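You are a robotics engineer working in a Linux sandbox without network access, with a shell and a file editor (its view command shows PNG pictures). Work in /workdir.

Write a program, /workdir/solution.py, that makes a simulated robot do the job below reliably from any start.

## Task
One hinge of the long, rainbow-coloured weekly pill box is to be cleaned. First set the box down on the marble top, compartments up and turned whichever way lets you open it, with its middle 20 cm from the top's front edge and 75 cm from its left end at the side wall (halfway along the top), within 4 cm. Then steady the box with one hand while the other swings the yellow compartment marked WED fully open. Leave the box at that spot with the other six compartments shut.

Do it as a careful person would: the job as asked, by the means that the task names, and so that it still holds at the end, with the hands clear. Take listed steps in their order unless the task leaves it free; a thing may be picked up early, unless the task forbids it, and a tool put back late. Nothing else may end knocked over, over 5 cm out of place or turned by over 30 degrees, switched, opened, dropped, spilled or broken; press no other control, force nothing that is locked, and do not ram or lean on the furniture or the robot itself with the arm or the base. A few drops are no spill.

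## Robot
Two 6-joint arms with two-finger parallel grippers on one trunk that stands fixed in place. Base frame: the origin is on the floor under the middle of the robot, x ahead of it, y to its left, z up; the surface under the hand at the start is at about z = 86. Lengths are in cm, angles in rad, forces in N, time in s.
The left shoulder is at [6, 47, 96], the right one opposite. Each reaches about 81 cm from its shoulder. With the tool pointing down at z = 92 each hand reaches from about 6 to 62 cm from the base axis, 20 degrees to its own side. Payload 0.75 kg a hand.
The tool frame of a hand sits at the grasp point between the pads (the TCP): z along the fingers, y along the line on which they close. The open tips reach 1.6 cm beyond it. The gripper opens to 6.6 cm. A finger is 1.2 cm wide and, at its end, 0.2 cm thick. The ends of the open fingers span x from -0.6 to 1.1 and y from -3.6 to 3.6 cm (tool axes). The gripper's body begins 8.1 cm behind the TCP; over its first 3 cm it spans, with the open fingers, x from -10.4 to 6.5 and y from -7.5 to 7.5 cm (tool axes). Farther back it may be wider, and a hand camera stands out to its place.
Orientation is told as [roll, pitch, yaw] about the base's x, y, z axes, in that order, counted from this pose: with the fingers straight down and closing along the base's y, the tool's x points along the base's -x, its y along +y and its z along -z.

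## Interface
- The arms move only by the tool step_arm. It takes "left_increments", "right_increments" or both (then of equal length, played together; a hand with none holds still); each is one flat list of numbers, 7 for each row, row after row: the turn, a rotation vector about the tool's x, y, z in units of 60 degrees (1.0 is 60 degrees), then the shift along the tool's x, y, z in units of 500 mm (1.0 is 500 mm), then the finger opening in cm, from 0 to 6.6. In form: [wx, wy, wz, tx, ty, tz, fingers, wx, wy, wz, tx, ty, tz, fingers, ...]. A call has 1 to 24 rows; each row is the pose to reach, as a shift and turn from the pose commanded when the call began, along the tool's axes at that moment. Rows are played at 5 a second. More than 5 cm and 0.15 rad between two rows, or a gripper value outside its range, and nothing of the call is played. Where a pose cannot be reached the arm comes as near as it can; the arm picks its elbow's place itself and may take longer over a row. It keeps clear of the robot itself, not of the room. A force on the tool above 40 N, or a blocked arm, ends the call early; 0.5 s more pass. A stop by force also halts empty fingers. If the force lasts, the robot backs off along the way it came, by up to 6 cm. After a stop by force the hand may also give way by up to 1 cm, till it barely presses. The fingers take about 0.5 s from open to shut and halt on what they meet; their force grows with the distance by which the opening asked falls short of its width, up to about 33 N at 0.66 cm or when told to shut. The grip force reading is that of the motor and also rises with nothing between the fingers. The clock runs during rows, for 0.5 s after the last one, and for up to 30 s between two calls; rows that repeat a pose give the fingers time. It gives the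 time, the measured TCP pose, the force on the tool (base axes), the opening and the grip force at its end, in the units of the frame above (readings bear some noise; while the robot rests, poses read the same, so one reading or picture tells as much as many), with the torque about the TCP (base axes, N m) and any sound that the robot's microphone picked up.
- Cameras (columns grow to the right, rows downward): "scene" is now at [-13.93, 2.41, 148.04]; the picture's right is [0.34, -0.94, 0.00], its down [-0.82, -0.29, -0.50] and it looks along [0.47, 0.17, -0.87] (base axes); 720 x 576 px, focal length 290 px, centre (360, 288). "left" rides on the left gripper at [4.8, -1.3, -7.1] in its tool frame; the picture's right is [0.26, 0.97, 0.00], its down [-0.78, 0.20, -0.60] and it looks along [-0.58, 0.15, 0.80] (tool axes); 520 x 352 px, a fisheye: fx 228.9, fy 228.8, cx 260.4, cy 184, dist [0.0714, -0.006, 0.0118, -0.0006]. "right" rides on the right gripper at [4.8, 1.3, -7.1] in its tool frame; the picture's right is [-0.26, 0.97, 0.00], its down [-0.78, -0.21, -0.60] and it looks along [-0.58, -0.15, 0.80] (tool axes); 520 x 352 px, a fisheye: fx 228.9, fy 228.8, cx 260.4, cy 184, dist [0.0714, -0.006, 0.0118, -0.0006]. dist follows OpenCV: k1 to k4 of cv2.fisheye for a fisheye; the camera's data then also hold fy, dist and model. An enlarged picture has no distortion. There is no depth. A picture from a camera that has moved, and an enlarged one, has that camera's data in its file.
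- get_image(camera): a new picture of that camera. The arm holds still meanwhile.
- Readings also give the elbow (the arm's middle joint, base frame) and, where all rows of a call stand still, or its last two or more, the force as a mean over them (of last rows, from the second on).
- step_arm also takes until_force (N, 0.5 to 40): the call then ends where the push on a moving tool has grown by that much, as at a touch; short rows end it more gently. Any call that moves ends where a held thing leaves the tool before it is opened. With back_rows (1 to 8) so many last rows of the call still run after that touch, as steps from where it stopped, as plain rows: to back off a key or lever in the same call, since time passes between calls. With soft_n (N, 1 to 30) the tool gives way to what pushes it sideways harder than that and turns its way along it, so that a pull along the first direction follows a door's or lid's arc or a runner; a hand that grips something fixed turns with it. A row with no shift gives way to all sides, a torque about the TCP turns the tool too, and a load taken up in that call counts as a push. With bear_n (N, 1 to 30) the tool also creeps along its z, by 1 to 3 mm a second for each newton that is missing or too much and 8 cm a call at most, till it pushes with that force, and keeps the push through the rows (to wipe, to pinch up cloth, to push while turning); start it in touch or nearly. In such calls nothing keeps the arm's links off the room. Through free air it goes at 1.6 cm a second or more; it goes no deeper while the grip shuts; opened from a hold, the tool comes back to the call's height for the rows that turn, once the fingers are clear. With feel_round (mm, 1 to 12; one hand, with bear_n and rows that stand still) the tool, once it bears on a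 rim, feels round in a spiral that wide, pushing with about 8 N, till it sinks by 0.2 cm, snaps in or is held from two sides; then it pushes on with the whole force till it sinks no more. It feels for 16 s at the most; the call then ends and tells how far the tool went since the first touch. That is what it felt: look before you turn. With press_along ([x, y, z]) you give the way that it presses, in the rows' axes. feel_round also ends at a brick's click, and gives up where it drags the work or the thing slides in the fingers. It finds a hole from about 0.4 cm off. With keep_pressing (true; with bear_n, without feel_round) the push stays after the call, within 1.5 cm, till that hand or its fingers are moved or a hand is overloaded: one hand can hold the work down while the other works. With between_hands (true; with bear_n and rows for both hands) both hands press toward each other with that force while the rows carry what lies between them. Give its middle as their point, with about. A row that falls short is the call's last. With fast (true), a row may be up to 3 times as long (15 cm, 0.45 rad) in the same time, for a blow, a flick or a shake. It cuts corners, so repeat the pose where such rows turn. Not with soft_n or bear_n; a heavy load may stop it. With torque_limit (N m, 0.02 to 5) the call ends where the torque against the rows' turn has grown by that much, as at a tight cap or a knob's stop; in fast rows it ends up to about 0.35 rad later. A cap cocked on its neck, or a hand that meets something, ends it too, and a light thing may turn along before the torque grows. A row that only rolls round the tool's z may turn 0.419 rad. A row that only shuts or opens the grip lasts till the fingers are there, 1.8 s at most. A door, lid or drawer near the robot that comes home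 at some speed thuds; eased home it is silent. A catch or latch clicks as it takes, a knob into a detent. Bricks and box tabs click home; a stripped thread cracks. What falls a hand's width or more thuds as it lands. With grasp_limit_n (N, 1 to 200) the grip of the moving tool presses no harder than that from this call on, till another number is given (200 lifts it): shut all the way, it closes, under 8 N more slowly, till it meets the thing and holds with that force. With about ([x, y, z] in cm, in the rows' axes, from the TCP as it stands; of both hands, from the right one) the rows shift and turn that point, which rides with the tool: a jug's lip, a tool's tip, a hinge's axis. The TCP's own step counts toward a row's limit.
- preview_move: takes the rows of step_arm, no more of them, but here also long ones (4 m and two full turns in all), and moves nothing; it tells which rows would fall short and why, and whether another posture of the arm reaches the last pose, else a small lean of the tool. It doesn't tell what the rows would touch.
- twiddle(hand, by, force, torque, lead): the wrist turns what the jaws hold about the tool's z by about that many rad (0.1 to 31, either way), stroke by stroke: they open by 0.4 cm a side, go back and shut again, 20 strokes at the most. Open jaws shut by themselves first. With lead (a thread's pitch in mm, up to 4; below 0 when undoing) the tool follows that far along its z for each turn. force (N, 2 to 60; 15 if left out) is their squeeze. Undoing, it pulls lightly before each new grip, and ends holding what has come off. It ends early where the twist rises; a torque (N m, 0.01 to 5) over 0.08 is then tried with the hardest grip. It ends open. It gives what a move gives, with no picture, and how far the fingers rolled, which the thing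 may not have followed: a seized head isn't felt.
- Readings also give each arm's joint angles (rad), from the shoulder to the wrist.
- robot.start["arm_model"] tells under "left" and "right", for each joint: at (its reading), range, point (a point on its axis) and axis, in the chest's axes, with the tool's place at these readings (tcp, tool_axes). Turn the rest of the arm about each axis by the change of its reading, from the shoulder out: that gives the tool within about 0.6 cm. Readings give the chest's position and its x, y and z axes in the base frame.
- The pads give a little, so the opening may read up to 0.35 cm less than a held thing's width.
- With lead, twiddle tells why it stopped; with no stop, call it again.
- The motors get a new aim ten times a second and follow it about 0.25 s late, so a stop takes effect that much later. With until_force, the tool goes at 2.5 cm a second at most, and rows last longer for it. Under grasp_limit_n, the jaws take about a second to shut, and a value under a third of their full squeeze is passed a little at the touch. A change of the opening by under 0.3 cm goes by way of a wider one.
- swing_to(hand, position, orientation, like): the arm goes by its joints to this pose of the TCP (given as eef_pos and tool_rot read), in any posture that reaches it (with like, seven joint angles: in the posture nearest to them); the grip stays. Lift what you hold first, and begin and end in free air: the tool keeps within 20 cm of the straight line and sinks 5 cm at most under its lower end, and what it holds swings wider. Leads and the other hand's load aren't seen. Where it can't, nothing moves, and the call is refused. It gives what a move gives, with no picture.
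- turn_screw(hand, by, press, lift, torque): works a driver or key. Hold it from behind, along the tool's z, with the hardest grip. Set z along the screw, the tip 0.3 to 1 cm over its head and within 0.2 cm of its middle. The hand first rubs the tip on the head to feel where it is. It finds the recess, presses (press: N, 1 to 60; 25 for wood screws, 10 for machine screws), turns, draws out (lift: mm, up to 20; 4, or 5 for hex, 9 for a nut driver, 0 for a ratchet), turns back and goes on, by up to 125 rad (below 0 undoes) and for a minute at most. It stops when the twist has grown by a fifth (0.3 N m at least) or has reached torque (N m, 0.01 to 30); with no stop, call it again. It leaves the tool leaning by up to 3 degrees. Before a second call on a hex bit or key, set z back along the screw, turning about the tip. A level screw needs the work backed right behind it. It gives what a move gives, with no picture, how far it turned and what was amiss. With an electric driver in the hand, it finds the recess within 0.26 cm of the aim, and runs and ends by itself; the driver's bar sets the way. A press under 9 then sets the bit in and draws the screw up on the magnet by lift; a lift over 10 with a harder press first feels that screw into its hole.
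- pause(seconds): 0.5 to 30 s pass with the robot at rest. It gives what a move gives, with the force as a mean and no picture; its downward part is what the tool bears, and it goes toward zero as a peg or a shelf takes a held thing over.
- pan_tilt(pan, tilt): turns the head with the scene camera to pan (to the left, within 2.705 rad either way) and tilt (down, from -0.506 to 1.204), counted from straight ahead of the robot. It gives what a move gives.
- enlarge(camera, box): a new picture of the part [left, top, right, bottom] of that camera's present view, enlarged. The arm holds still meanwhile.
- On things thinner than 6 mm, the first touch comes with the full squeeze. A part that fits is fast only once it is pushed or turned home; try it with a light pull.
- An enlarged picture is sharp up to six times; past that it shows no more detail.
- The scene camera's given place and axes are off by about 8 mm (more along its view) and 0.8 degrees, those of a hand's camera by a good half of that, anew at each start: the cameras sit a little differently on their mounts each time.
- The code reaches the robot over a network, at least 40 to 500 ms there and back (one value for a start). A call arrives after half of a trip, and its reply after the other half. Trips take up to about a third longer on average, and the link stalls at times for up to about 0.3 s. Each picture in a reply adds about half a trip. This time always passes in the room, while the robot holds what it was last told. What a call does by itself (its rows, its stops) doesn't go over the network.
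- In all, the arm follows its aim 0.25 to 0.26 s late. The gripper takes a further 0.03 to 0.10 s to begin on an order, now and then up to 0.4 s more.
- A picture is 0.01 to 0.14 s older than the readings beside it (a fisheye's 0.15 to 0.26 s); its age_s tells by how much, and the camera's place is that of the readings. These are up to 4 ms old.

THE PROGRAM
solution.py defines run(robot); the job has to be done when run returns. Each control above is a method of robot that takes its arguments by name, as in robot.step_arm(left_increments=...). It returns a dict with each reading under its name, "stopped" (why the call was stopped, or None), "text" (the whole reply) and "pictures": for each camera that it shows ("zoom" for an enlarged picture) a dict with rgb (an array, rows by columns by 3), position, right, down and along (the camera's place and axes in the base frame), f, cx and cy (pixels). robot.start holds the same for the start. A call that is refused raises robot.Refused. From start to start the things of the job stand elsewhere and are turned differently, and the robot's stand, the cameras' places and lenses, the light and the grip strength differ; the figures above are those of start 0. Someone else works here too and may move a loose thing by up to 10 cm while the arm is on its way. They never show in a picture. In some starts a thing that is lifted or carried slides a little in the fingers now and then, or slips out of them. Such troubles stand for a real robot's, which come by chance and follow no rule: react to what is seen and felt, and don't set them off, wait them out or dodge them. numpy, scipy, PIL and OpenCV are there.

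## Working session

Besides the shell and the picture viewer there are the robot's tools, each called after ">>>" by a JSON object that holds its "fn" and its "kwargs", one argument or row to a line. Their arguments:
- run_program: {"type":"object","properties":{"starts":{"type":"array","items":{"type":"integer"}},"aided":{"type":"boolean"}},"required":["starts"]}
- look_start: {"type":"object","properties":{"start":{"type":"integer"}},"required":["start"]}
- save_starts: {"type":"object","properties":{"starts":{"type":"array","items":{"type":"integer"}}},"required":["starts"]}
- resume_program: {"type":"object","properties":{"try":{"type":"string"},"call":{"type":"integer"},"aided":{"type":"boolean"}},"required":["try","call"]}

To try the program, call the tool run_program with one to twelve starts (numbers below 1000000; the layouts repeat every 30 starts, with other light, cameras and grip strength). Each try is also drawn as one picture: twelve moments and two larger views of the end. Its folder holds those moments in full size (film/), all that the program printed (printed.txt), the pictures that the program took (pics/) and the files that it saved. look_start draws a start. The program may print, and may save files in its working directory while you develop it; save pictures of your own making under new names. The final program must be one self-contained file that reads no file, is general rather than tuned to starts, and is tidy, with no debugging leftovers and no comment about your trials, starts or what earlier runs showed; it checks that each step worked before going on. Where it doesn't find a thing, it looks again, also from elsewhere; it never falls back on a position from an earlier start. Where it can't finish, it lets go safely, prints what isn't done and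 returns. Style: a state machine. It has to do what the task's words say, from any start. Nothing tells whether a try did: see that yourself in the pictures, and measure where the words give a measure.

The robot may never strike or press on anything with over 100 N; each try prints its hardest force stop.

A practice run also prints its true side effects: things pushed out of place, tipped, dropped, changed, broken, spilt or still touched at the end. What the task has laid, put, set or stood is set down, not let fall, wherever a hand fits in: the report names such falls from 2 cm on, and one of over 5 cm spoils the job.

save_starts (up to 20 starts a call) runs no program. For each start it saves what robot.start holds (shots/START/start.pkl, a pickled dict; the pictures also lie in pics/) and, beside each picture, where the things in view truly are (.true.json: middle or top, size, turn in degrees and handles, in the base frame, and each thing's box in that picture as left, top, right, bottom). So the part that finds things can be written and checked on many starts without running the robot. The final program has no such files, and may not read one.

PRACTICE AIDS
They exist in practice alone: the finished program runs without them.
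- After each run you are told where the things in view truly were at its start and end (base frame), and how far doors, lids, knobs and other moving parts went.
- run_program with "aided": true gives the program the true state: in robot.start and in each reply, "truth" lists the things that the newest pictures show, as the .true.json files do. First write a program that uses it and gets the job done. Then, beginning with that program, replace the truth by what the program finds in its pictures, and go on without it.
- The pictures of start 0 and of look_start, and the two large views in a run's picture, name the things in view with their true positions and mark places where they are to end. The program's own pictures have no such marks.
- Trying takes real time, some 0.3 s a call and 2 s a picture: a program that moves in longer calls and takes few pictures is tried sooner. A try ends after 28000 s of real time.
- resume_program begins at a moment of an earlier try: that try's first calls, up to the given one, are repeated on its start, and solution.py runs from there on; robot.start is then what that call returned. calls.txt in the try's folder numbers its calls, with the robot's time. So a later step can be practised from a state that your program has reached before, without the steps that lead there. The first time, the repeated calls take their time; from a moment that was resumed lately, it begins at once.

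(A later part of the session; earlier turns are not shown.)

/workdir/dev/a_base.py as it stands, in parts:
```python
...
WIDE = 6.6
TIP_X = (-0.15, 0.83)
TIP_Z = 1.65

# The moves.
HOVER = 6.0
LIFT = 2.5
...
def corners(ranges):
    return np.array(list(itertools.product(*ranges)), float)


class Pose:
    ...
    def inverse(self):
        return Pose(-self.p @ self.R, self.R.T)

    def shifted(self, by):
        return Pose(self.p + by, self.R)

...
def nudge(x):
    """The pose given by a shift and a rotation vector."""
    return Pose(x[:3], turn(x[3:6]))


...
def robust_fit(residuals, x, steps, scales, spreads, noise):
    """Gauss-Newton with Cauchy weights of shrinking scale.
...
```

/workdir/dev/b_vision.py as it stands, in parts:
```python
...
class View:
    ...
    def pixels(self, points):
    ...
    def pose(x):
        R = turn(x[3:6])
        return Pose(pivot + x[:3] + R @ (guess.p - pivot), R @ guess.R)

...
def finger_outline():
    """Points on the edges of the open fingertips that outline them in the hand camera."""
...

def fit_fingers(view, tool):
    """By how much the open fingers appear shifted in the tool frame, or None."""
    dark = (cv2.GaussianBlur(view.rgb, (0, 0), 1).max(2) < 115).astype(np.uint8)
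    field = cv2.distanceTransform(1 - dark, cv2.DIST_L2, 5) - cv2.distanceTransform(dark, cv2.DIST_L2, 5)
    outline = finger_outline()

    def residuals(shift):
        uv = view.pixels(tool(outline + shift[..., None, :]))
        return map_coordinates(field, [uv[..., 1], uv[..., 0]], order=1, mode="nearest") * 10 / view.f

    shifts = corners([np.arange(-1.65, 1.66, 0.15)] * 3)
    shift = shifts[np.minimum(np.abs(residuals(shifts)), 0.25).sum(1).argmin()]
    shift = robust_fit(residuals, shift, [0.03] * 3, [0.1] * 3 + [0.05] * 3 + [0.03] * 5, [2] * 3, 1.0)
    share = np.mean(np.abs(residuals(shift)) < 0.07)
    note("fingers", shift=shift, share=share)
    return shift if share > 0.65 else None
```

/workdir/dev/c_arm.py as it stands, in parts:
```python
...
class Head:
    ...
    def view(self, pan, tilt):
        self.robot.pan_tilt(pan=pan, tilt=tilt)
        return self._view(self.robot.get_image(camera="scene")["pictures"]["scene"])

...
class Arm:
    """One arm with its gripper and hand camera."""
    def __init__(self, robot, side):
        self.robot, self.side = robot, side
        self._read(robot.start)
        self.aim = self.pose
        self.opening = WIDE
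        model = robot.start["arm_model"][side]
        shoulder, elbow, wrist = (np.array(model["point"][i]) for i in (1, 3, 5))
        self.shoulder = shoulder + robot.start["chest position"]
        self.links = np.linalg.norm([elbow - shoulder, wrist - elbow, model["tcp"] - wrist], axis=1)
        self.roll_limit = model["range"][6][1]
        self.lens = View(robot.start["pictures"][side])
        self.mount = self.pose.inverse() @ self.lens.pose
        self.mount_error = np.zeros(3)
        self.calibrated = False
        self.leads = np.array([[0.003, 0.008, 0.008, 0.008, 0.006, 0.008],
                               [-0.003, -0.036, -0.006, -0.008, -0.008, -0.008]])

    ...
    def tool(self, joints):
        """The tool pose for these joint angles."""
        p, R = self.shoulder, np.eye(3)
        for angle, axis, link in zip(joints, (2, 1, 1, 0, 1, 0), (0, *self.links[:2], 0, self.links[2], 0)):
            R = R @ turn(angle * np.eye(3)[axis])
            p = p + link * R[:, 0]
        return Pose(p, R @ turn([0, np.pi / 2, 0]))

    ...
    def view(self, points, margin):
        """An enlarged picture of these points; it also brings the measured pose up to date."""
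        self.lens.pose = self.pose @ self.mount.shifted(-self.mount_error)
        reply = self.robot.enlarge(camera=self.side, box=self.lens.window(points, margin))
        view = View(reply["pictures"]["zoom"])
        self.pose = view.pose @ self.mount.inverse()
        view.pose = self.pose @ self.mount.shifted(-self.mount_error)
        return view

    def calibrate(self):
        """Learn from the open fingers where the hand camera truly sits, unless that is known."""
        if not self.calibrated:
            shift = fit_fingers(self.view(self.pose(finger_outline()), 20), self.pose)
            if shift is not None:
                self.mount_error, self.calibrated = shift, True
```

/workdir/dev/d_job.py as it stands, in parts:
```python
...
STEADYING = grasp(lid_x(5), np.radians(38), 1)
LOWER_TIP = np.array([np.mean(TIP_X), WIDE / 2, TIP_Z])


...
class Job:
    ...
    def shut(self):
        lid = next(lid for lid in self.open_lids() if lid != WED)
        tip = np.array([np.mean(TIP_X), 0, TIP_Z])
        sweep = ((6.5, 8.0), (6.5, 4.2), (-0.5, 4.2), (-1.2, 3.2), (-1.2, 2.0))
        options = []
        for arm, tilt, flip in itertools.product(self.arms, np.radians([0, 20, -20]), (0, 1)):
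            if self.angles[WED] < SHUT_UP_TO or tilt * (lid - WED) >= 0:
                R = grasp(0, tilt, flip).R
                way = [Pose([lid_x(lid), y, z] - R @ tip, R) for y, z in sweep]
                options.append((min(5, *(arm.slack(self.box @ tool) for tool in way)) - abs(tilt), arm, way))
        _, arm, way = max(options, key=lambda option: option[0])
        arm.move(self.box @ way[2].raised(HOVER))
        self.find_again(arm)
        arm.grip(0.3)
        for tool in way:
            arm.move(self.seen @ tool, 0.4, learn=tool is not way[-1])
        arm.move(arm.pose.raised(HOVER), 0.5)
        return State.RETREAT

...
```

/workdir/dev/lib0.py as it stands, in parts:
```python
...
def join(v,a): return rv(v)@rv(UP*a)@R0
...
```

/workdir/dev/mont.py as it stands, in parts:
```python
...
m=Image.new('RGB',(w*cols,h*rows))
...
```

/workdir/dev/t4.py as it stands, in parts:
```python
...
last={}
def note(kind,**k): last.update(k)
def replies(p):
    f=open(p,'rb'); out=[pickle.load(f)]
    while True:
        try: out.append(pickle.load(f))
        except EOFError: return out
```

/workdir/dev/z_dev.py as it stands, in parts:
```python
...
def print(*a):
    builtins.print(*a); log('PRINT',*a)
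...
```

```bash
cd /workdir; ls runs/013_start4/pics | head -20; grep -n "fingers" runs/013_start*/log.txt runs/012_start*/log.txt | head -40; cat dev/t4.py; cat dev/mont.py
```

```text
000_left.json
000_left.png
000_right.json
000_right.png
000_scene.json
000_scene.png
001_zoom.json
001_zoom.png
003_zoom.json
003_zoom.png
007_scene.json
007_scene.png
009_scene.json
009_scene.png
011_scene.json
011_scene.png
013_scene.json
013_scene.png
014_zoom.json
014_zoom.png
runs/013_start1/log.txt:2:  [1] fingers shift=[ 0.95 -0.06 -0.45] share=0.9
runs/013_start1/log.txt:5:  [3] fingers shift=[-0.09  0.78 -0.11] share=0.93
runs/013_start2/log.txt:2:  [1] fingers shift=[-0.36 -0.42  0.31] share=1.0
runs/013_start2/log.txt:5:  [3] fingers shift=[ 0.21  0.25 -0.43] share=1.0
runs/013_start3/log.txt:2:  [1] fingers shift=[-0.35  0.37  0.76] share=1.0
runs/013_start3/log.txt:5:  [3] fingers shift=[ 0.28 -0.11 -0.52] share=0.98
runs/013_start4/log.txt:2:  [1] fingers shift=[ 0.25  0.02 -0.39] share=0.98
runs/013_start4/log.txt:5:  [3] fingers shift=[-0.52 -0.14  0.48] share=0.62
runs/013_start4/log.txt:66:  [32] fingers shift=[-0.52 -0.14  0.51] share=0.67
runs/013_start5/log.txt:2:  [1] fingers shift=[-0.25 -0.13  0.82] share=0.98
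runs/013_start5/log.txt:5:  [3] fingers shift=[-0.92 -0.51  0.46] share=0.86
runs/013_start6/log.txt:2:  [1] fingers shift=[ 0.6  -0.62 -0.43] share=0.88
runs/013_start6/log.txt:5:  [3] fingers shift=[ 0.14 -0.41  0.2 ] share=0.86
runs/013_start7/log.txt:2:  [1] fingers shift=[-0.37  0.08  0.49] share=0.95
runs/013_start7/log.txt:5:  [3] fingers shift=[-0.7  -0.14 -0.12] share=1.0
runs/013_start8/log.txt:2:  [1] fingers shift=[-0.15  0.11 -0.2 ] share=0.98
runs/013_start8/log.txt:5:  [3] fingers shift=[ 0.03  0.22 -0.3 ] share=0.9
runs/013_start9/log.txt:2:  [1] fingers shift=[-0.13 -0.11 -0.59] share=1.0
runs/013_start9/log.txt:5:  [3] fingers shift=[-0.5   0.02 -0.49] share=0.88
runs/012_start0/log.txt:2:  [1] fingers shift=[-0.03  0.15  0.6 ] share=0.9
runs/012_start0/log.txt:5:  [3] fingers shift=[-0.21  0.45 -0.27] share=1.0
runs/012_start15/log.txt:2:  [1] fingers shift=[ 0.35 -0.08 -0.21] share=0.88
runs/012_start15/log.txt:5:  [3] fingers shift=[ 0.24  0.11 -0.09] share=0.93
import sys,time
for f in('a_base.py','b_vision.py','c_arm.py','d_job.py','z_dev.py'): exec(open(f).read())
import builtins; print=builtins.print
last={}
def note(kind,**k): last.update(k)
def replies(p):
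    f=open(p,'rb'); out=[pickle.load(f)]
    while True:
        try: out.append(pickle.load(f))
        except EOFError: return out
import sys
from PIL import Image
out=sys.argv[1]; cols=int(sys.argv[2]); ims=[Image.open(f).convert('RGB') for f in sys.argv[3:]]
w=max(i.width for i in ims); h=max(i.height for i in ims); rows=-(-len(ims)//cols)
m=Image.new('RGB',(w*cols,h*rows))
for k,i in enumerate(ims): m.paste(i,((k%cols)*w,(k//cols)*h))
if m.width>1600: m=m.resize((1600,int(m.height*1600/m.width)),Image.LANCZOS)
m.save(out)
```

View /workdir/runs/013_start4/pics/003_zoom.png

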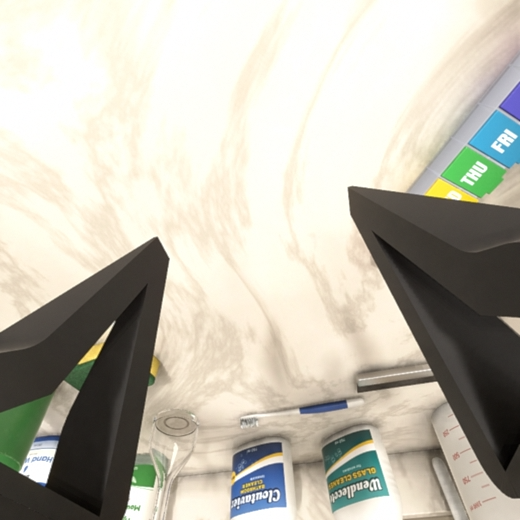

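```bash
cd /workdir/dev; cat > t11.py <<'E'
exec(open('t4.py').read())
import glob
ims=[]
for run,idx in (('013_start4',3),('013_start5',3),('013_start6',1),('013_start2',3)):
    R=replies(f'../runs/{run}/replies.pkl')
    class Rb: pass
    rb=Rb(); rb.start=R[0]
    name,k,r=R[idx]
    side=k['camera']
    rb.enlarge=lambda **kw:r
    arm=Arm(rb,side)
    v=arm.view(arm.pose(finger_outline()),20)
    s=fit_fingers(v,arm.pose); print(run,side,last['shift'],last['share'],v.f)
    im=cv2.resize(v.rgb,None,fx=1.5,fy=1.5)
    for u in v.pixels(arm.pose(finger_outline()+last['shift'])):
        cv2.circle(im,tuple(np.round((u+.5)*1.5-.5).astype(int)),2,(255,0,0),-1)
    cv2.imwrite(f'/tmp/f_{len(ims)}.png',im[...,::-1]); ims.append(f'/tmp/f_{len(ims)}.png')
import os; os.system('python3 mont.py /tmp/m.png 2 '+' '.join(ims))
E
python3 t11.py
```

```text
013_start4 right [-0.52 -0.14  0.48] 0.6190476190476191 311.1
013_start5 right [-0.92 -0.51  0.46] 0.8571428571428571 306.3
013_start6 left [ 0.6  -0.62 -0.43] 0.8809523809523809 312.0
013_start2 right [ 0.21  0.25 -0.43] 1.0 308.8
```

View /tmp/m.png

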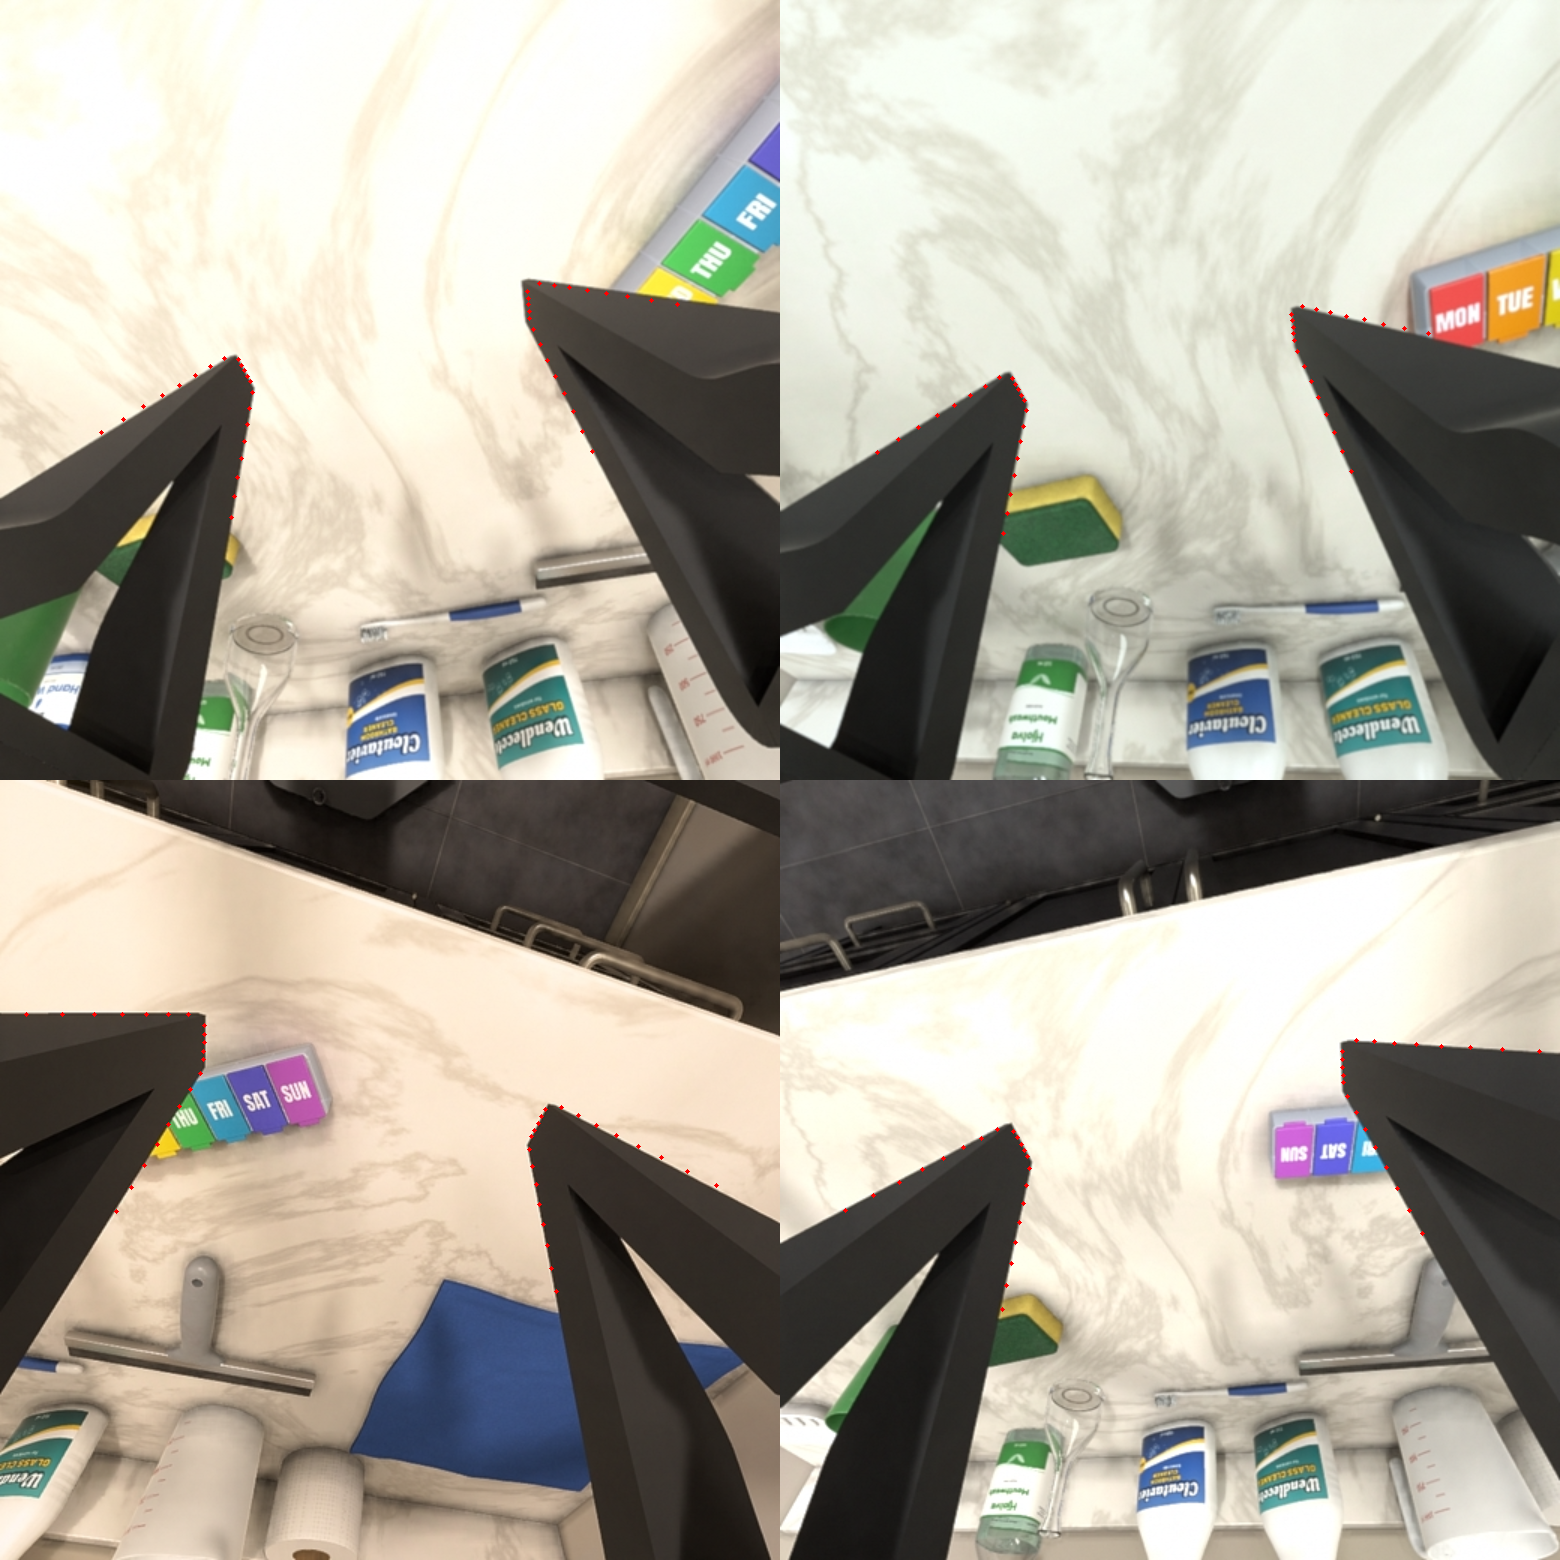

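```bash
cd /workdir/dev; cp -r /workdir/dev /workdir/dev_bak_013 2>/dev/null; python3 - <<'E'
import re
def sub(f,a,b):
    t=open(f).read(); assert t.count(a)==1,(f,a,t.count(a)); open(f,'w').write(t.replace(a,b))
t=open('b_vision.py').read()
i=t.index('def fit_fingers')
t=t[:i]+'''def fit_fingers(view, tool):
    """By how much the open fingers appear displaced in the tool frame, or None."""
    dark = (cv2.GaussianBlur(view.rgb, (0, 0), 1).max(2) < 115).astype(np.uint8)
    field = cv2.distanceTransform(1 - dark, cv2.DIST_L2, 5) - cv2.distanceTransform(dark, cv2.DIST_L2, 5)
    outline = finger_outline()

    def gaps(points):
        uv = view.pixels(tool(points))
        return map_coordinates(field, [uv[..., 1], uv[..., 0]], order=1, mode="nearest") * 10 / view.f

    def residuals(x):
        return gaps(nudge(x)(outline))

    shifts = corners([np.arange(-1.65, 1.66, 0.15)] * 3)
    shift = shifts[np.minimum(np.abs(gaps(outline + shifts[:, None])), 0.25).sum(1).argmin()]
    x = robust_fit(residuals, [*shift, 0, 0, 0], [0.03] * 3 + [0.01] * 3,
                   [0.1] * 3 + [0.05] * 3 + [0.03] * 5, [2] * 3 + [0.008] * 3, 1.0)
    share = np.mean(np.abs(residuals(x)) < 0.08)
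    note("fingers", shift=x[:3], share=share, spin=np.degrees(x[3:]))
    return nudge(x) if share > 0.6 else None
'''
open('b_vision.py','w').write(t)
sub('c_arm.py','''        self.mount_error = np.zeros(3)
        self.calibrated = False
''','''        self.true_mount = self.mount
        self.calibrated = False
''')
sub('c_arm.py','self.lens.pose = self.pose @ self.mount.shifted(-self.mount_error)','self.lens.pose = self.pose @ self.true_mount')
sub('c_arm.py','view.pose = self.pose @ self.mount.shifted(-self.mount_error)','view.pose = self.pose @ self.true_mount')
sub('c_arm.py','''            shift = fit_fingers(self.view(self.pose(finger_outline()), 20), self.pose)
            if shift is not None:
                self.mount_error, self.calibrated = shift, True
''','''            view = self.view(self.pose(finger_outline()), 20)
            if error := fit_fingers(view, self.pose):
                self.true_mount, self.calibrated = error.inverse() @ self.mount, True
''')
E
cat > t12.py <<'E'
exec(open('t4.py').read())
import glob
for run in sorted(glob.glob('../runs/01[23]_start*')):
  R=replies(f'{run}/replies.pkl')
  for idx in (1,3):
    class Rb: pass
    rb=Rb(); rb.start=R[0]
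    name,k,r=R[idx]
    if name!='enlarge': continue
    side=k['camera']
    rb.enlarge=lambda **kw:r
    arm=Arm(rb,side)
    arm.calibrate(); print(run[8:],side,last['shift'],last['spin'],'%.2f'%last['share'])
E
python3 t12.py
```

```text
012_start0 left [-0.04  0.19  0.6 ] [1.14 0.11 0.28] 0.93
012_start0 right [-0.22  0.48 -0.26] [ 0.88 -0.2   0.5 ] 0.95
012_start15 left [ 0.35 -0.   -0.25] [1.68 0.57 1.21] 0.93
012_start15 right [ 0.21  0.15 -0.06] [1.18 0.38 0.31] 0.98
013_start1 left [ 0.95  0.01 -0.5 ] [1.48 0.61 0.99] 0.95
013_start1 right [-0.11  0.83 -0.11] [1.18 0.36 0.44] 1.00
013_start2 left [-0.35 -0.37  0.29] [1.13 0.06 0.81] 0.95
013_start2 right [ 0.19  0.3  -0.4 ] [ 1.14 -0.07  0.87] 0.98
013_start3 left [-0.35  0.42  0.71] [ 0.93 -0.    0.99] 1.00
013_start3 right [ 0.26 -0.06 -0.48] [1.37 0.33 0.7 ] 1.00
013_start4 left [ 0.26  0.07 -0.43] [1.25 0.01 0.98] 0.93
013_start4 right [-0.56 -0.12  0.55] [1.46 0.14 0.06] 1.00
013_start5 left [-0.24 -0.09  0.8 ] [1.01 0.14 0.64] 0.98
013_start5 right [-0.95 -0.46  0.46] [0.93 0.57 1.3 ] 0.98
013_start6 left [ 0.59 -0.57 -0.46] [0.97 0.16 0.99] 0.95
013_start6 right [ 0.1  -0.37  0.23] [0.75 0.45 1.1 ] 0.98
013_start7 left [-0.38  0.13  0.48] [1.08 0.4  1.18] 1.00
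013_start7 right [-0.72 -0.09 -0.07] [1.19 0.28 0.81] 1.00
013_start8 left [-0.14  0.17 -0.24] [1.24 0.3  1.12] 0.93
013_start8 right [ 0.01  0.26 -0.3 ] [0.8  0.5  0.91] 1.00
013_start9 left [-0.12 -0.07 -0.62] [0.98 0.32 0.89] 0.95
013_start9 right [-0.53  0.08 -0.48] [1.44 0.5  0.75] 0.98
```

```bash
cd /workdir/dev; cat > ed.py <<'E'
def sub(f,a,b):
    t=open(f).read(); assert t.count(a)==1,(f,a,t.count(a)); open(f,'w').write(t.replace(a,b))
E
python3 - <<'E'
from ed import sub
sub('b_vision.py','"""By how much the open fingers appear displaced in the tool frame, or None."""','"""By how much the open fingertips appear shifted in the tool frame, or None."""')
sub('b_vision.py','''    note("fingers", shift=x[:3], share=share, spin=np.degrees(x[3:]))
    return nudge(x) if share > 0.6 else None
''','''    note("fingers", shift=nudge(x)(BETWEEN_TIPS) - BETWEEN_TIPS, share=share)
    return nudge(x)(BETWEEN_TIPS) - BETWEEN_TIPS if share > 0.6 else None
''')
sub('a_base.py','''TIP_Z = 1.65
''','''TIP_Z = 1.65
BETWEEN_TIPS = np.array([np.mean(TIP_X), 0, TIP_Z])
LOWER_TIP = BETWEEN_TIPS + [0, WIDE / 2, 0]
''')
sub('d_job.py','''LOWER_TIP = np.array([np.mean(TIP_X), WIDE / 2, TIP_Z])
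''','')
sub('d_job.py','''        tip = np.array([np.mean(TIP_X), 0, TIP_Z])
''','')
sub('d_job.py','- R @ tip, R) for y, z in sweep]','- R @ BETWEEN_TIPS, R) for y, z in sweep]')
sub('c_arm.py','''            view = self.view(self.pose(finger_outline()), 20)
            if error := fit_fingers(view, self.pose):
                self.true_mount, self.calibrated = error.inverse() @ self.mount, True
''','''            shift = fit_fingers(self.view(self.pose(finger_outline()), 20), self.pose)
            if shift is not None:
                self.true_mount, self.calibrated = self.mount.shifted(-shift), True
''')
E
sed -i "s/,last\['spin'\]//" t12.py; python3 t12.py | head -30; grep -n "STATE\|PRINT\|held\|inspect\|plan" ../runs/013_start6/log.txt | head -60; sed -n '/STATE CARRY/,/STATE INSPECT/p' ../runs/013_start6/log.txt | head -40
```

```text
012_start0 left [-0.04  0.16  0.6 ] 0.93
012_start0 right [-0.23  0.46 -0.25] 0.95
012_start15 left [ 0.36 -0.04 -0.26] 0.93
012_start15 right [ 0.22  0.12 -0.06] 0.98
013_start1 left [ 0.97 -0.03 -0.5 ] 0.95
013_start1 right [-0.1   0.8  -0.11] 1.00
013_start2 left [-0.35 -0.4   0.29] 0.95
013_start2 right [ 0.19  0.27 -0.4 ] 0.98
013_start3 left [-0.35  0.4   0.71] 1.00
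013_start3 right [ 0.27 -0.1  -0.49] 1.00
013_start4 left [ 0.26  0.04 -0.43] 0.93
013_start4 right [-0.55 -0.17  0.55] 1.00
013_start5 left [-0.24 -0.12  0.79] 0.98
013_start5 right [-0.94 -0.48  0.46] 0.98
013_start6 left [ 0.59 -0.59 -0.47] 0.95
013_start6 right [ 0.11 -0.38  0.23] 0.98
013_start7 left [-0.37  0.1   0.48] 1.00
013_start7 right [-0.71 -0.12 -0.08] 1.00
013_start8 left [-0.13  0.14 -0.24] 0.93
013_start8 right [ 0.02  0.25 -0.3 ] 1.00
013_start9 left [-0.11 -0.09 -0.62] 0.95
013_start9 right [-0.51  0.04 -0.48] 0.98
1:STATE RETREAT
8:STATE SURVEY
20:STATE INSPECT
29:  [13] inspect miss=18.71 angles=[-1. -1. -1. -1. -1. -1. -1.] slack=-15.93 tilt=70.0
30:STATE PICK
31:  [13] plan arm=left cost=1.06 grasp=[ 0.   -0.15  2.36] z=[-0.26  0.   -0.97] to=[40.71  1.25 86.  ] yaw=180.0
42:  [20] held p=[0.   0.05 0.01] turn=[ 0.17  0.47 -0.1 ] clear=0.03
43:  [21] play left t=37.7 p [43.37  8.54 90.6 ] F 1 w 2.8 0.0 slack 9.8 b 1.02 dj 0.00 stopped in row 6 (left hand): the held thing left the tool; the commanded pose is now the measured one 
44:PRINT Could not pick the box up: the left arm was stopped: stopped in row 6 (left hand): the held thing left the tool; the commanded pose is now the measured one
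45:STATE RETREAT
53:STATE INSPECT
62:  [28] inspect miss=17.6 angles=[-1.  -1.  -1.   0.5 -1.  -1.  -1. ] slack=-12.39 tilt=70.0
63:STATE PICK
64:  [28] plan arm=left cost=1.06 grasp=[ 0.   -0.15  2.36] z=[-0.26  0.   -0.97] to=[40.71  1.25 86.  ] yaw=180.0
75:  [35] held p=[ 0.01  0.06 -0.17] turn=[ 0.18  0.33 -0.06] clear=0.05
79:  [37] held p=[ 0.01  0.06 -0.17] turn=[ 0.19  0.34 -0.06] clear=1.61
80:STATE CARRY
84:  [39] held p=[ 0.    0.06 -0.16] turn=[-0.14  0.23  0.05] clear=2.44
85:STATE SET_DOWN
88:STATE RETREAT
94:STATE INSPECT
103:  [46] inspect miss=12.94 angles=[-1.   0.5  0.5 -1.   0.5  0.5  0.5] slack=9.12 tilt=70.0
104:STATE PICK
105:  [46] plan arm=right cost=2.02 grasp=[ 0.   -0.15  2.4 ] z=[-0.47  0.   -0.88] to=[47.71 -9.75 86.  ] yaw=-127.0
116:  [53] held p=[0.12 0.04 0.13] turn=[ 0.22  0.44 -0.1 ] clear=-0.06
120:  [55] held p=[0.12 0.05 0.12] turn=[ 0.29  0.5  -0.03] clear=1.04
121:STATE CARRY
122:  [56] play right t=121.1 p [47.29 -8.78 91.  ] F 2 w 1.99 0.0 slack 11.7 b 0.73 dj -0.00 stopped in row 16 (right hand): the held thing left the tool; the commanded pose is now the measured one 
123:PRINT Could not carry the box: the right arm was stopped: stopped in row 16 (right hand): the held thing left the tool; the commanded pose is now the measured one
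124:STATE RETREAT
130:STATE INSPECT
139:  [62] inspect miss=1.86 angles=[0.5 0.5 0.5 0.5 0.5 0.5 0.5] slack=3.87 tilt=58.0
140:STATE STEADY
150:STATE HOOK
164:STATE SWING
215:STATE RETREAT
225:STATE INSPECT
234:  [102] inspect miss=2.01 angles=[  0.5   0.5 123.5   0.5   0.5   0.5   0.5] slack=3.95 tilt=58.0
235:PRINT The box lies on its spot with WED fully open and the other lids shut.
STATE CARRY
  [38] play left t=76.1 p [40.82  1.42 90.47] F 29 w 4.36 15.4 slack 3.4 b 1.39 dj -0.00  
  [38] follow err=[ 0.07  0.11 -0.05] leads=[[6, 13, 0, 2, 10, 5], [-3, -27, -14, -4, -7, 0]]
  [39] fit [40.69  1.5  88.26] [  -3.2   -1.6 -179.9] share 0.85 012345 ([40.5, 1.4, 89.4], -178.0, 4) 
  [39] held p=[ 0.    0.06 -0.16] turn=[-0.14  0.23  0.05] clear=2.44
STATE SET_DOWN
  [40] play left t=80.2 p [40.89  1.14 88.22] F 18 w 4.32 15.0 slack 3.9 b 1.32 dj 0.00  
  [40] follow err=[ 0.09 -0.33  0.49] leads=[[6, 13, 0, 2, 10, 5], [-3, -27, -14, -4, -7, 0]]
STATE RETREAT
  [41] play left t=81.8 p [40.82  1.1  87.81] F 6 w 6.61 0.0 slack 3.9 b 1.31 dj -0.00  
  [42] play left t=84.2 p [39.35  0.84 93.58] F 8 w 6.61 0.1 slack 3.0 b 1.46 dj -0.00  
  [42] follow err=[-0.02 -0.01 -0.05] leads=[[6, 13, 0, 2, 10, 4], [-1, -28, -14, -4, -7, 0]]
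  [43] play left t=88.6 p [ 26.97  27.17 106.11] F 14 w 6.61 0.1 slack 11.1 b 1.54 dj -0.00  
  [43] follow err=[-0.03  0.17  0.11] leads=[[3, 13, -6, 2, 15, 1], [-1, -10, -14, -3, -7, 0]]
STATE INSPECT
STATE CARRY
  [56] play right t=121.1 p [47.29 -8.78 91.  ] F 2 w 1.99 0.0 slack 11.7 b 0.73 dj -0.00 stopped in row 16 (right hand): the held thing left the tool; the commanded pose is now the measured one 
PRINT Could not carry the box: the right arm was stopped: stopped in row 16 (right hand): the held thing left the tool; the commanded pose is now the measured one
STATE RETREAT
  [57] play right t=122.9 p [47.29 -8.78 91.  ] F 1 w 6.58 0.0 slack 11.7 b 0.73 dj -0.00  
  [58] play right t=125.3 p [ 45.89 -11.45  96.45] F 19 w 6.58 0.2 slack 12.7 b 0.83 dj 0.00  
  [58] follow err=[ 0.15 -0.34  0.15] leads=[[1, 2, 5, 0, 4, 2], [0, -31, -9, -11, -14, -7]]
  [59] play right t=129.5 p [ 27.04 -27.21 106.2 ] F 15 w 6.58 0.1 slack 11.0 b 1.55 dj -0.00  
  [59] follow err=[ 0.04 -0.21  0.2 ] leads=[[1, 2, 3, 0, 5, 3], [0, -18, -9, -5, -14, -7]]
STATE INSPECT
```

```bash
cd /workdir/runs; for d in 012_start* 013_start*; do echo $d; grep -A400 "STATE INSPECT" $d/log.txt | grep -A3 "STATE INSPECT" | grep " fit " | cut -c1-150; grep "spot p" $d/log.txt | cut -c1-80; done; ls 013_start6
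```

```text
012_start0
  [13] fit [42.5   8.5  86.06] [  0.2   0.2 140.5] share 0.98 013456 ([42.4, 8.2, 87.1], 140.0, 0) 
  [31] fit [40.01  1.37 86.37] [  0.   -0.1 178.7] share 0.94 013456 ([40.2, 1.1, 87.1], 179.0, 0) 
  [50] fit [47.66 -9.53 86.08] [  -0.2    0.3 -123.8] share 0.99 013456 ([47.6, -9.8, 87.1], -124.0, 0) 
  [88] fit [47.72 -9.34 86.08] [  -0.2    0.3 -124.7] share 0.99 013456 ([47.6, -9.6, 87.1], -125.0, 0) [125.0]
  [10] spot p=[47.47 -9.47 86.  ] yaw=-124.0 ease=[4.24 1.12]
012_start15
  [13] fit [37.16  0.03 86.65] [0.2 0.3 8.5] share 0.96 013456 ([37.9, 0.5, 87.1], 9.0, 0) 
  [35] fit [ 43.45 -10.63  85.89] [  -0.     0.8 -162.8] share 0.98 013456 ([43.5, -10.1, 87.1], -163.0, 0) 
  [75] fit [ 43.76 -10.62  85.9 ] [  -0.     0.8 -162.8] share 0.98 013456 ([43.8, -10.0, 87.1], -163.0, 0) [125.0]
  [10] spot p=[ 41.99 -10.66  86.  ] yaw=-163.0 ease=[5.64 1.22]
013_start1
  [13] fit [45.31  7.21 86.23] [  0.1   0.2 109.8] share 0.98 013456 ([45.8, 7.3, 87.1], 110.0, 0) 
  [32] fit [40.15  5.53 86.15] [   0.2    0.2 -148.7] share 0.99 013456 ([40.6, 5.6, 87.1], -149.0, 0) 
  [54] fit [46.97 -4.85 86.11] [   0.1    0.3 -164.9] share 0.98 013456 ([47.3, -4.8, 87.1], -165.0, 0) 
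  [96] fit [47.2  -4.76 86.15] [   0.2    0.3 -165.1] share 0.98 013456 ([47.5, -4.7, 87.1], -165.0, 0) [125.0]
  [10] spot p=[47.02 -5.15 86.  ] yaw=-160.0 ease=[6.96 1.22]
013_start2
  [13] fit [43.39  5.07 86.22] [ -0.3  -0.  -94.3] share 0.98 013456 ([43.7, 5.4, 87.1], -94.0, 0) 
  [32] fit [47.1  -9.59 86.24] [   0.     0.1 -121.1] share 0.98 013456 ([47.4, -9.2, 87.1], -121.0, 0) 
  [72] fit [47.26 -9.41 86.23] [   0.1    0.1 -121.3] share 0.98 013456 ([47.6, -9.1, 87.1], -121.0, 0) [125.0]
  [10] spot p=[ 47.13 -10.38  86.  ] yaw=-127.0 ease=[3.83 1.12]
013_start3
  [13] fit [38.23  7.57 86.52] [   0.4   -0.2 -170.6] share 0.84 013456 ([38.5, 7.8, 87.1], -171.0, 0) 
  [34] fit [42.49 -5.4  85.82] [   0.1    0.6 -164.2] share 0.98 013456 ([42.1, -5.2, 87.1], -164.0, 0) 
  [76] fit [42.57 -5.1  85.91] [   0.3    0.5 -165.3] share 0.98 013456 ([42.3, -4.9, 87.1], -165.0, 0) [125.0]
  [10] spot p=[42.49 -5.52 86.  ] yaw=-169.0 ease=[8.38 1.22]
013_start4
  [13] fit [40.76  5.95 85.9 ] [  0.5   0.3 141.1] share 0.98 013456 ([40.4, 6.5, 87.1], 142.0, 0) 
  [35] fit [33.81  0.43 88.08] [   0.8   -2.  -178.2] share 0.80 013456 ([35.2, 1.0, 87.1], -178.0, 0) 
  [56] fit [ 43.8  -10.81  85.83] [  -0.4    0.2 -162.3] share 0.97 013456 ([43.5, -10.2, 87.1], -162.0, 0) 
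  [94] fit [ 44.14 -10.95  85.86] [  -0.4    0.3 -162. ] share 0.96 013456 ([43.9, -10.3, 87.1], -162.0, 0) [125.0]
  [10] spot p=[ 42.38 -10.55  86.  ] yaw=-163.0 ease=[5.75 1.22]
013_start5
  [13] fit [38.63  8.35 86.2 ] [  0.7  -0.1 104.5] share 1.00 013456 ([38.7, 7.7, 87.1], 104.0, 0) 
  [33] fit [35.81  6.44 86.19] [  -0.2    0.  -117. ] share 0.98 013456 ([35.8, 5.8, 87.1], -118.0, 0) 
  [53] fit [42.98 -4.11 86.03] [  -0.2    0.1 -161.8] share 0.99 013456 ([42.7, -4.8, 87.1], -162.0, 0) 
  [95] fit [43.18 -3.84 86.11] [  -0.1    0.  -162.9] share 0.99 013456 ([43.0, -4.5, 87.1], -163.0, 0) [125.0]
  [10] spot p=[42.69 -4.22 86.  ] yaw=-169.0 ease=[9.15 1.22]
013_start6
  [13] fit [43.52  8.49 86.04] [  0.   -0.1 121.3] share 0.98 013456 ([43.2, 8.4, 87.1], 121.0, 0) 
  [28] fit [41.97  6.89 85.97] [ -0.   -0.  127.3] share 0.97 013456 ([41.6, 6.8, 87.1], 127.0, 0) 
  [46] fit [40.75  1.16 86.27] [   0.3   -0.1 -178.4] share 0.80 013456 ([40.6, 1.1, 87.1], -179.0, 0) 
  [62] fit [46.9  -8.07 85.95] [  -0.2    0.3 -130. ] share 0.95 013456 ([46.4, -8.2, 87.1], -130.0, 0) 
  [102] fit [47.03 -7.86 86.02] [  -0.2    0.2 -129.9] share 0.95 013456 ([46.6, -8.0, 87.1], -130.0, 0) [125.0]
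  [10] spot p=[47.71 -9.75 86.  ] yaw=-127.0 ease=[4.   1.12]
013_start7
  [13] fit [36.79  7.51 86.37] [ -0.2   0.2 -51.3] share 1.00 013456 ([37.5, 8.6, 87.1], -50.0, 0) 
  [31] fit [36.45 -3.61 86.32] [ -0.2   0.2 -58.9] share 1.00 013456 ([37.3, -2.5, 87.1], -58.0, 0) 
  [52] fit [ 42.01 -10.64  85.93] [  -0.8    0.3 -162.9] share 0.98 013456 ([42.7, -9.4, 87.1], -162.0, 0) 
  [96] fit [ 42.26 -10.64  86.03] [  -0.7    0.3 -162.6] share 0.97 013456 ([43.0, -9.4, 87.1], -162.0, 0) [125.0]
  [10] spot p=[ 41.52 -10.48  86.  ] yaw=-166.0 ease=[5.88 1.22]
013_start8
  [13] fit [43.93  8.22 86.1 ] [ 0.2 -0.5 57.2] share 0.94 013456 ([44.5, 7.8, 87.1], 56.0, 0) 
  [33] fit [38.31  1.18 88.17] [   0.4   -1.7 -176.1] share 0.81 013456 ([40.6, 0.9, 87.1], -177.0, 0) 
  [49] fit [48.49 -9.43 86.22] [   0.     0.3 -119.8] share 0.97 013456 ([49.0, -9.9, 87.1], -120.0, 0) 
  [93] fit [48.82 -9.36 86.21] [   0.1    0.4 -119.8] share 0.98 013456 ([49.4, -9.8, 87.1], -120.0, 0) [125.0]
  [10] spot p=[46.87 -9.38 86.  ] yaw=-124.0 ease=[4.65 1.12]
013_start9
  [13] fit [39.28  5.78 86.13] [ 0.6 -0.1 78.4] share 1.00 013456 ([38.8, 6.0, 87.1], 79.0, 0) 
  [30] fit [39.93 -4.48 86.09] [ 1.  -0.1 84.2] share 0.95 013456 ([39.5, -4.3, 87.1], 84.0, 0) 
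  [50] fit [43.58 -9.99 85.6 ] [  -0.5    0.3 -159. ] share 0.99 013456 ([42.7, -9.7, 87.1], -159.0, 0) 
  [90] fit [43.74 -9.8  85.69] [  -0.4    0.3 -159.2] share 0.98 013456 ([42.9, -9.5, 87.1], -159.0, 0) [125.0]
  [10] spot p=[42.88 -9.97 86.  ] yaw=-163.0 ease=[5.86 1.22]
calls.txt
film
film.png
fit_013.jpg
fit_015.jpg
fit_017.jpg
fit_020.jpg
fit_028.jpg
fit_030.jpg
fit_032.jpg
fit_035.jpg
fit_037.jpg
fit_039.jpg
fit_046.jpg
fit_048.jpg
fit_050.jpg
fit_053.jpg
fit_055.jpg
fit_062.jpg
fit_064.jpg
fit_066.jpg
fit_070.jpg
fit_072.jpg
fit_074.jpg
fit_076.jpg
fit_078.jpg
fit_080.jpg
fit_082.jpg
fit_084.jpg
fit_086.jpg
fit_088.jpg
fit_090.jpg
fit_092.jpg
fit_094.jpg
fit_102.jpg
log.txt
pics
printed.txt
replies.pkl
solution.py
```

```bash
cd /workdir/dev; python3 mont.py /tmp/m.png 2 ../runs/013_start8/fit_033.jpg ../runs/013_start4/fit_035.jpg
```

```text
(no output)
```

View /tmp/m.png

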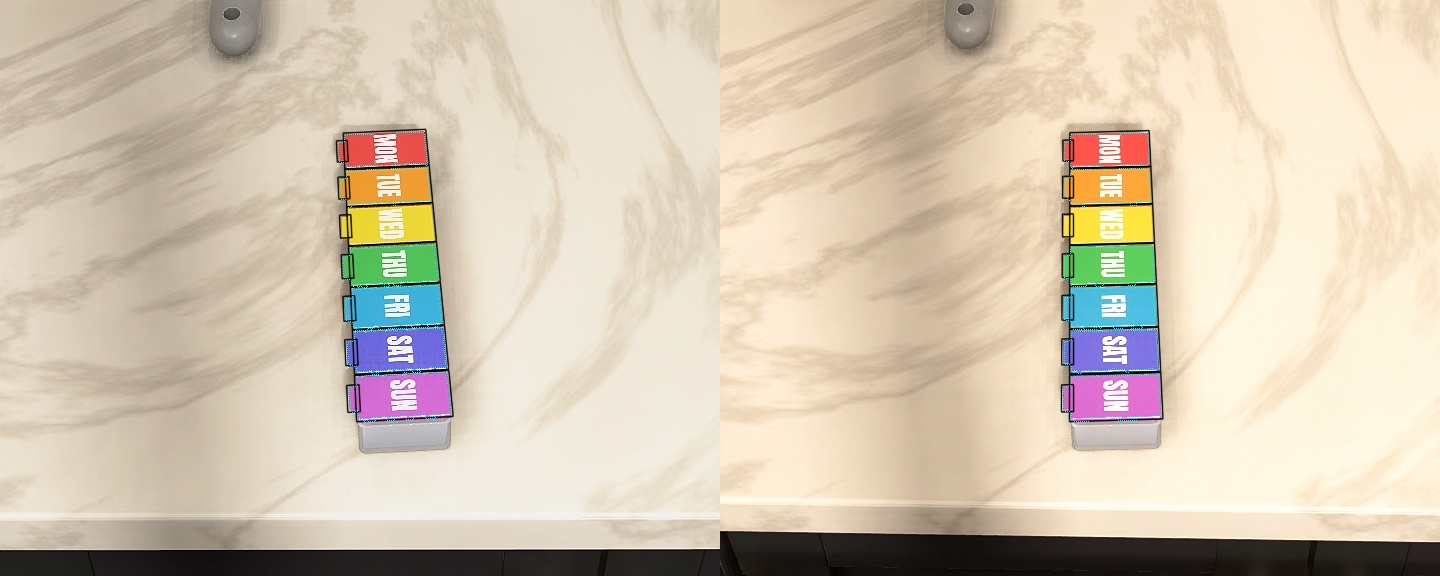

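```bash
cd /workdir/runs; for d in 012_start* 013_start*; do grep -A3 "STATE SET_DOWN" $d/log.txt | grep -v STATE | grep -v "^--" | awk '{printf "%s ", $0} /follow/{print ""}' | sed 's/leads.*//; s/slack[^[]*//' | cut -c1-200 | grep follow; done; grep -h -A4 "STATE SET_DOWN" 01[23]_start*/log.txt | grep play | sed 's/slack.*//' | head -50
```

```text
  [25] play left t=47.7 p [40.15  1.78 88.29] F 18 w 4.33 15.5 [25] follow err=[ 0.05 -0.23  0.33] 
  [44] play right t=99.5 p [ 47.69 -10.55  88.12] F 10 w 4.28 13.5 [44] follow err=[0.08 0.11 0.85] 
  [28] play right t=63.5 p [46.35 -9.58 88.24] F 8 w 4.31 13.2 [28] follow err=[ 0.23 -0.    0.48] 
  [26] play left t=52.0 p [40.28  5.72 88.33] F 8 w 4.31 16.1 [26] follow err=[ 0.02 -0.16  0.01] 
  [47] play right t=102.7 p [47.33 -4.18 88.63] F 5 w 4.33 12.5 [47] follow err=[ 0.25 -0.14  0.27] 
  [25] play right t=40.3 p [ 46.66 -11.33  89.01] F 6 w 4.32 12.6 [25] follow err=[0.04 0.05 0.34] 
  [27] play right t=46.7 p [37.16 -8.18 87.2 ] F 18 w 4.23 14.3 [27] follow err=[-0.15  0.12  1.14] 
  [28] play left t=45.7 p [35.66 -0.06 89.25] F 18 w 4.41 14.2 [28] follow err=[ 0.02 -0.22  0.66] 
  [49] play right t=95.3 p [ 43.35 -10.37  87.77] F 9 w 4.33 14.8 [49] follow err=[ 0.17 -0.09  0.3 ] 
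  [27] play left t=54.1 p [35.66  5.65 87.99] F 18 w 4.3 13.2 [27] follow err=[-0.08 -0.03  0.34] 
  [47] play right t=94.2 p [40.19 -5.68 88.59] F 5 w 4.42 13.2 [47] follow err=[-0.   -0.17  0.06] 
  [40] play left t=80.2 p [40.89  1.14 88.22] F 18 w 4.32 15.0 [40] follow err=[ 0.09 -0.33  0.49] 
  [25] play left t=46.5 p [37.29 -2.49 88.23] F 7 w 4.31 15.9 [25] follow err=[ 0.03 -0.13  0.4 ] 
  [45] play right t=97.2 p [42.53 -9.77 88.01] F 19 w 4.22 14.5 [45] follow err=[-0.13  0.13  0.27] 
  [27] play left t=58.3 p [40.8   0.95 87.96] F 10 w 4.19 12.3 [27] follow err=[ 0.07 -0.13  0.42] 
  [43] play right t=100.5 p [42.73 -9.39 87.75] F 18 w 4.2 13.1 [43] follow err=[-0.03  0.05  0.36] 
  [25] play left t=47.7 p [40.15  1.78 88.29] F 18 w 4.33 15.5 
  [26] play left t=50.0 p [40.16  1.75 88.27] F 11 w 6.61 0.1 
  [44] play right t=99.5 p [ 47.69 -10.55  88.12] F 10 w 4.28 13.5 
  [45] play right t=101.9 p [ 47.69 -10.52  88.14] F 2 w 6.56 0.0 
  [28] play right t=63.5 p [46.35 -9.58 88.24] F 8 w 4.31 13.2 
  [29] play right t=65.0 p [46.31 -9.59 88.03] F 5 w 6.57 0.0 
  [26] play left t=52.0 p [40.28  5.72 88.33] F 8 w 4.31 16.1 
  [27] play left t=53.6 p [40.25  5.84 88.08] F 15 w 6.61 0.0 
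  [47] play right t=102.7 p [47.33 -4.18 88.63] F 5 w 4.33 12.5 
  [48] play right t=104.4 p [47.36 -4.18 88.58] F 5 w 6.6 0.0 
  [25] play right t=40.3 p [ 46.66 -11.33  89.01] F 6 w 4.32 12.6 
  [26] play right t=41.7 p [ 46.63 -11.35  88.95] F 5 w 6.61 0.1 
  [27] play right t=46.7 p [37.16 -8.18 87.2 ] F 18 w 4.23 14.3 
  [28] play right t=48.2 p [37.39 -8.45 87.22] F 19 w 6.45 0.0 
  [28] play left t=45.7 p [35.66 -0.06 89.25] F 18 w 4.41 14.2 
  [29] play left t=47.2 p [35.57  0.   88.72] F 4 w 6.61 0.1 
  [49] play right t=95.3 p [ 43.35 -10.37  87.77] F 9 w 4.33 14.8 
  [50] play right t=96.8 p [ 43.35 -10.41  87.55] F 8 w 6.61 0.1 
  [27] play left t=54.1 p [35.66  5.65 87.99] F 18 w 4.3 13.2 
  [28] play left t=55.5 p [35.6   5.72 87.63] F 9 w 6.59 0.1 
  [47] play right t=94.2 p [40.19 -5.68 88.59] F 5 w 4.42 13.2 
  [48] play right t=95.7 p [40.2  -5.64 88.45] F 6 w 6.58 0.0 
  [40] play left t=80.2 p [40.89  1.14 88.22] F 18 w 4.32 15.0 
  [41] play left t=81.8 p [40.82  1.1  87.81] F 6 w 6.61 0.0 
  [25] play left t=46.5 p [37.29 -2.49 88.23] F 7 w 4.31 15.9 
  [26] play left t=48.0 p [37.28 -2.49 88.16] F 5 w 6.59 0.0 
  [45] play right t=97.2 p [42.53 -9.77 88.01] F 19 w 4.22 14.5 
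  [46] play right t=98.7 p [42.37 -9.26 87.94] F 23 w 6.52 0.1 
  [27] play left t=58.3 p [40.8   0.95 87.96] F 10 w 4.19 12.3 
  [28] play left t=59.9 p [40.81  1.01 87.71] F 12 w 6.57 0.2 
  [43] play right t=100.5 p [42.73 -9.39 87.75] F 18 w 4.2 13.1 
  [44] play right t=102.2 p [43.06 -9.92 87.78] F 16 w 6.47 0.0 
```

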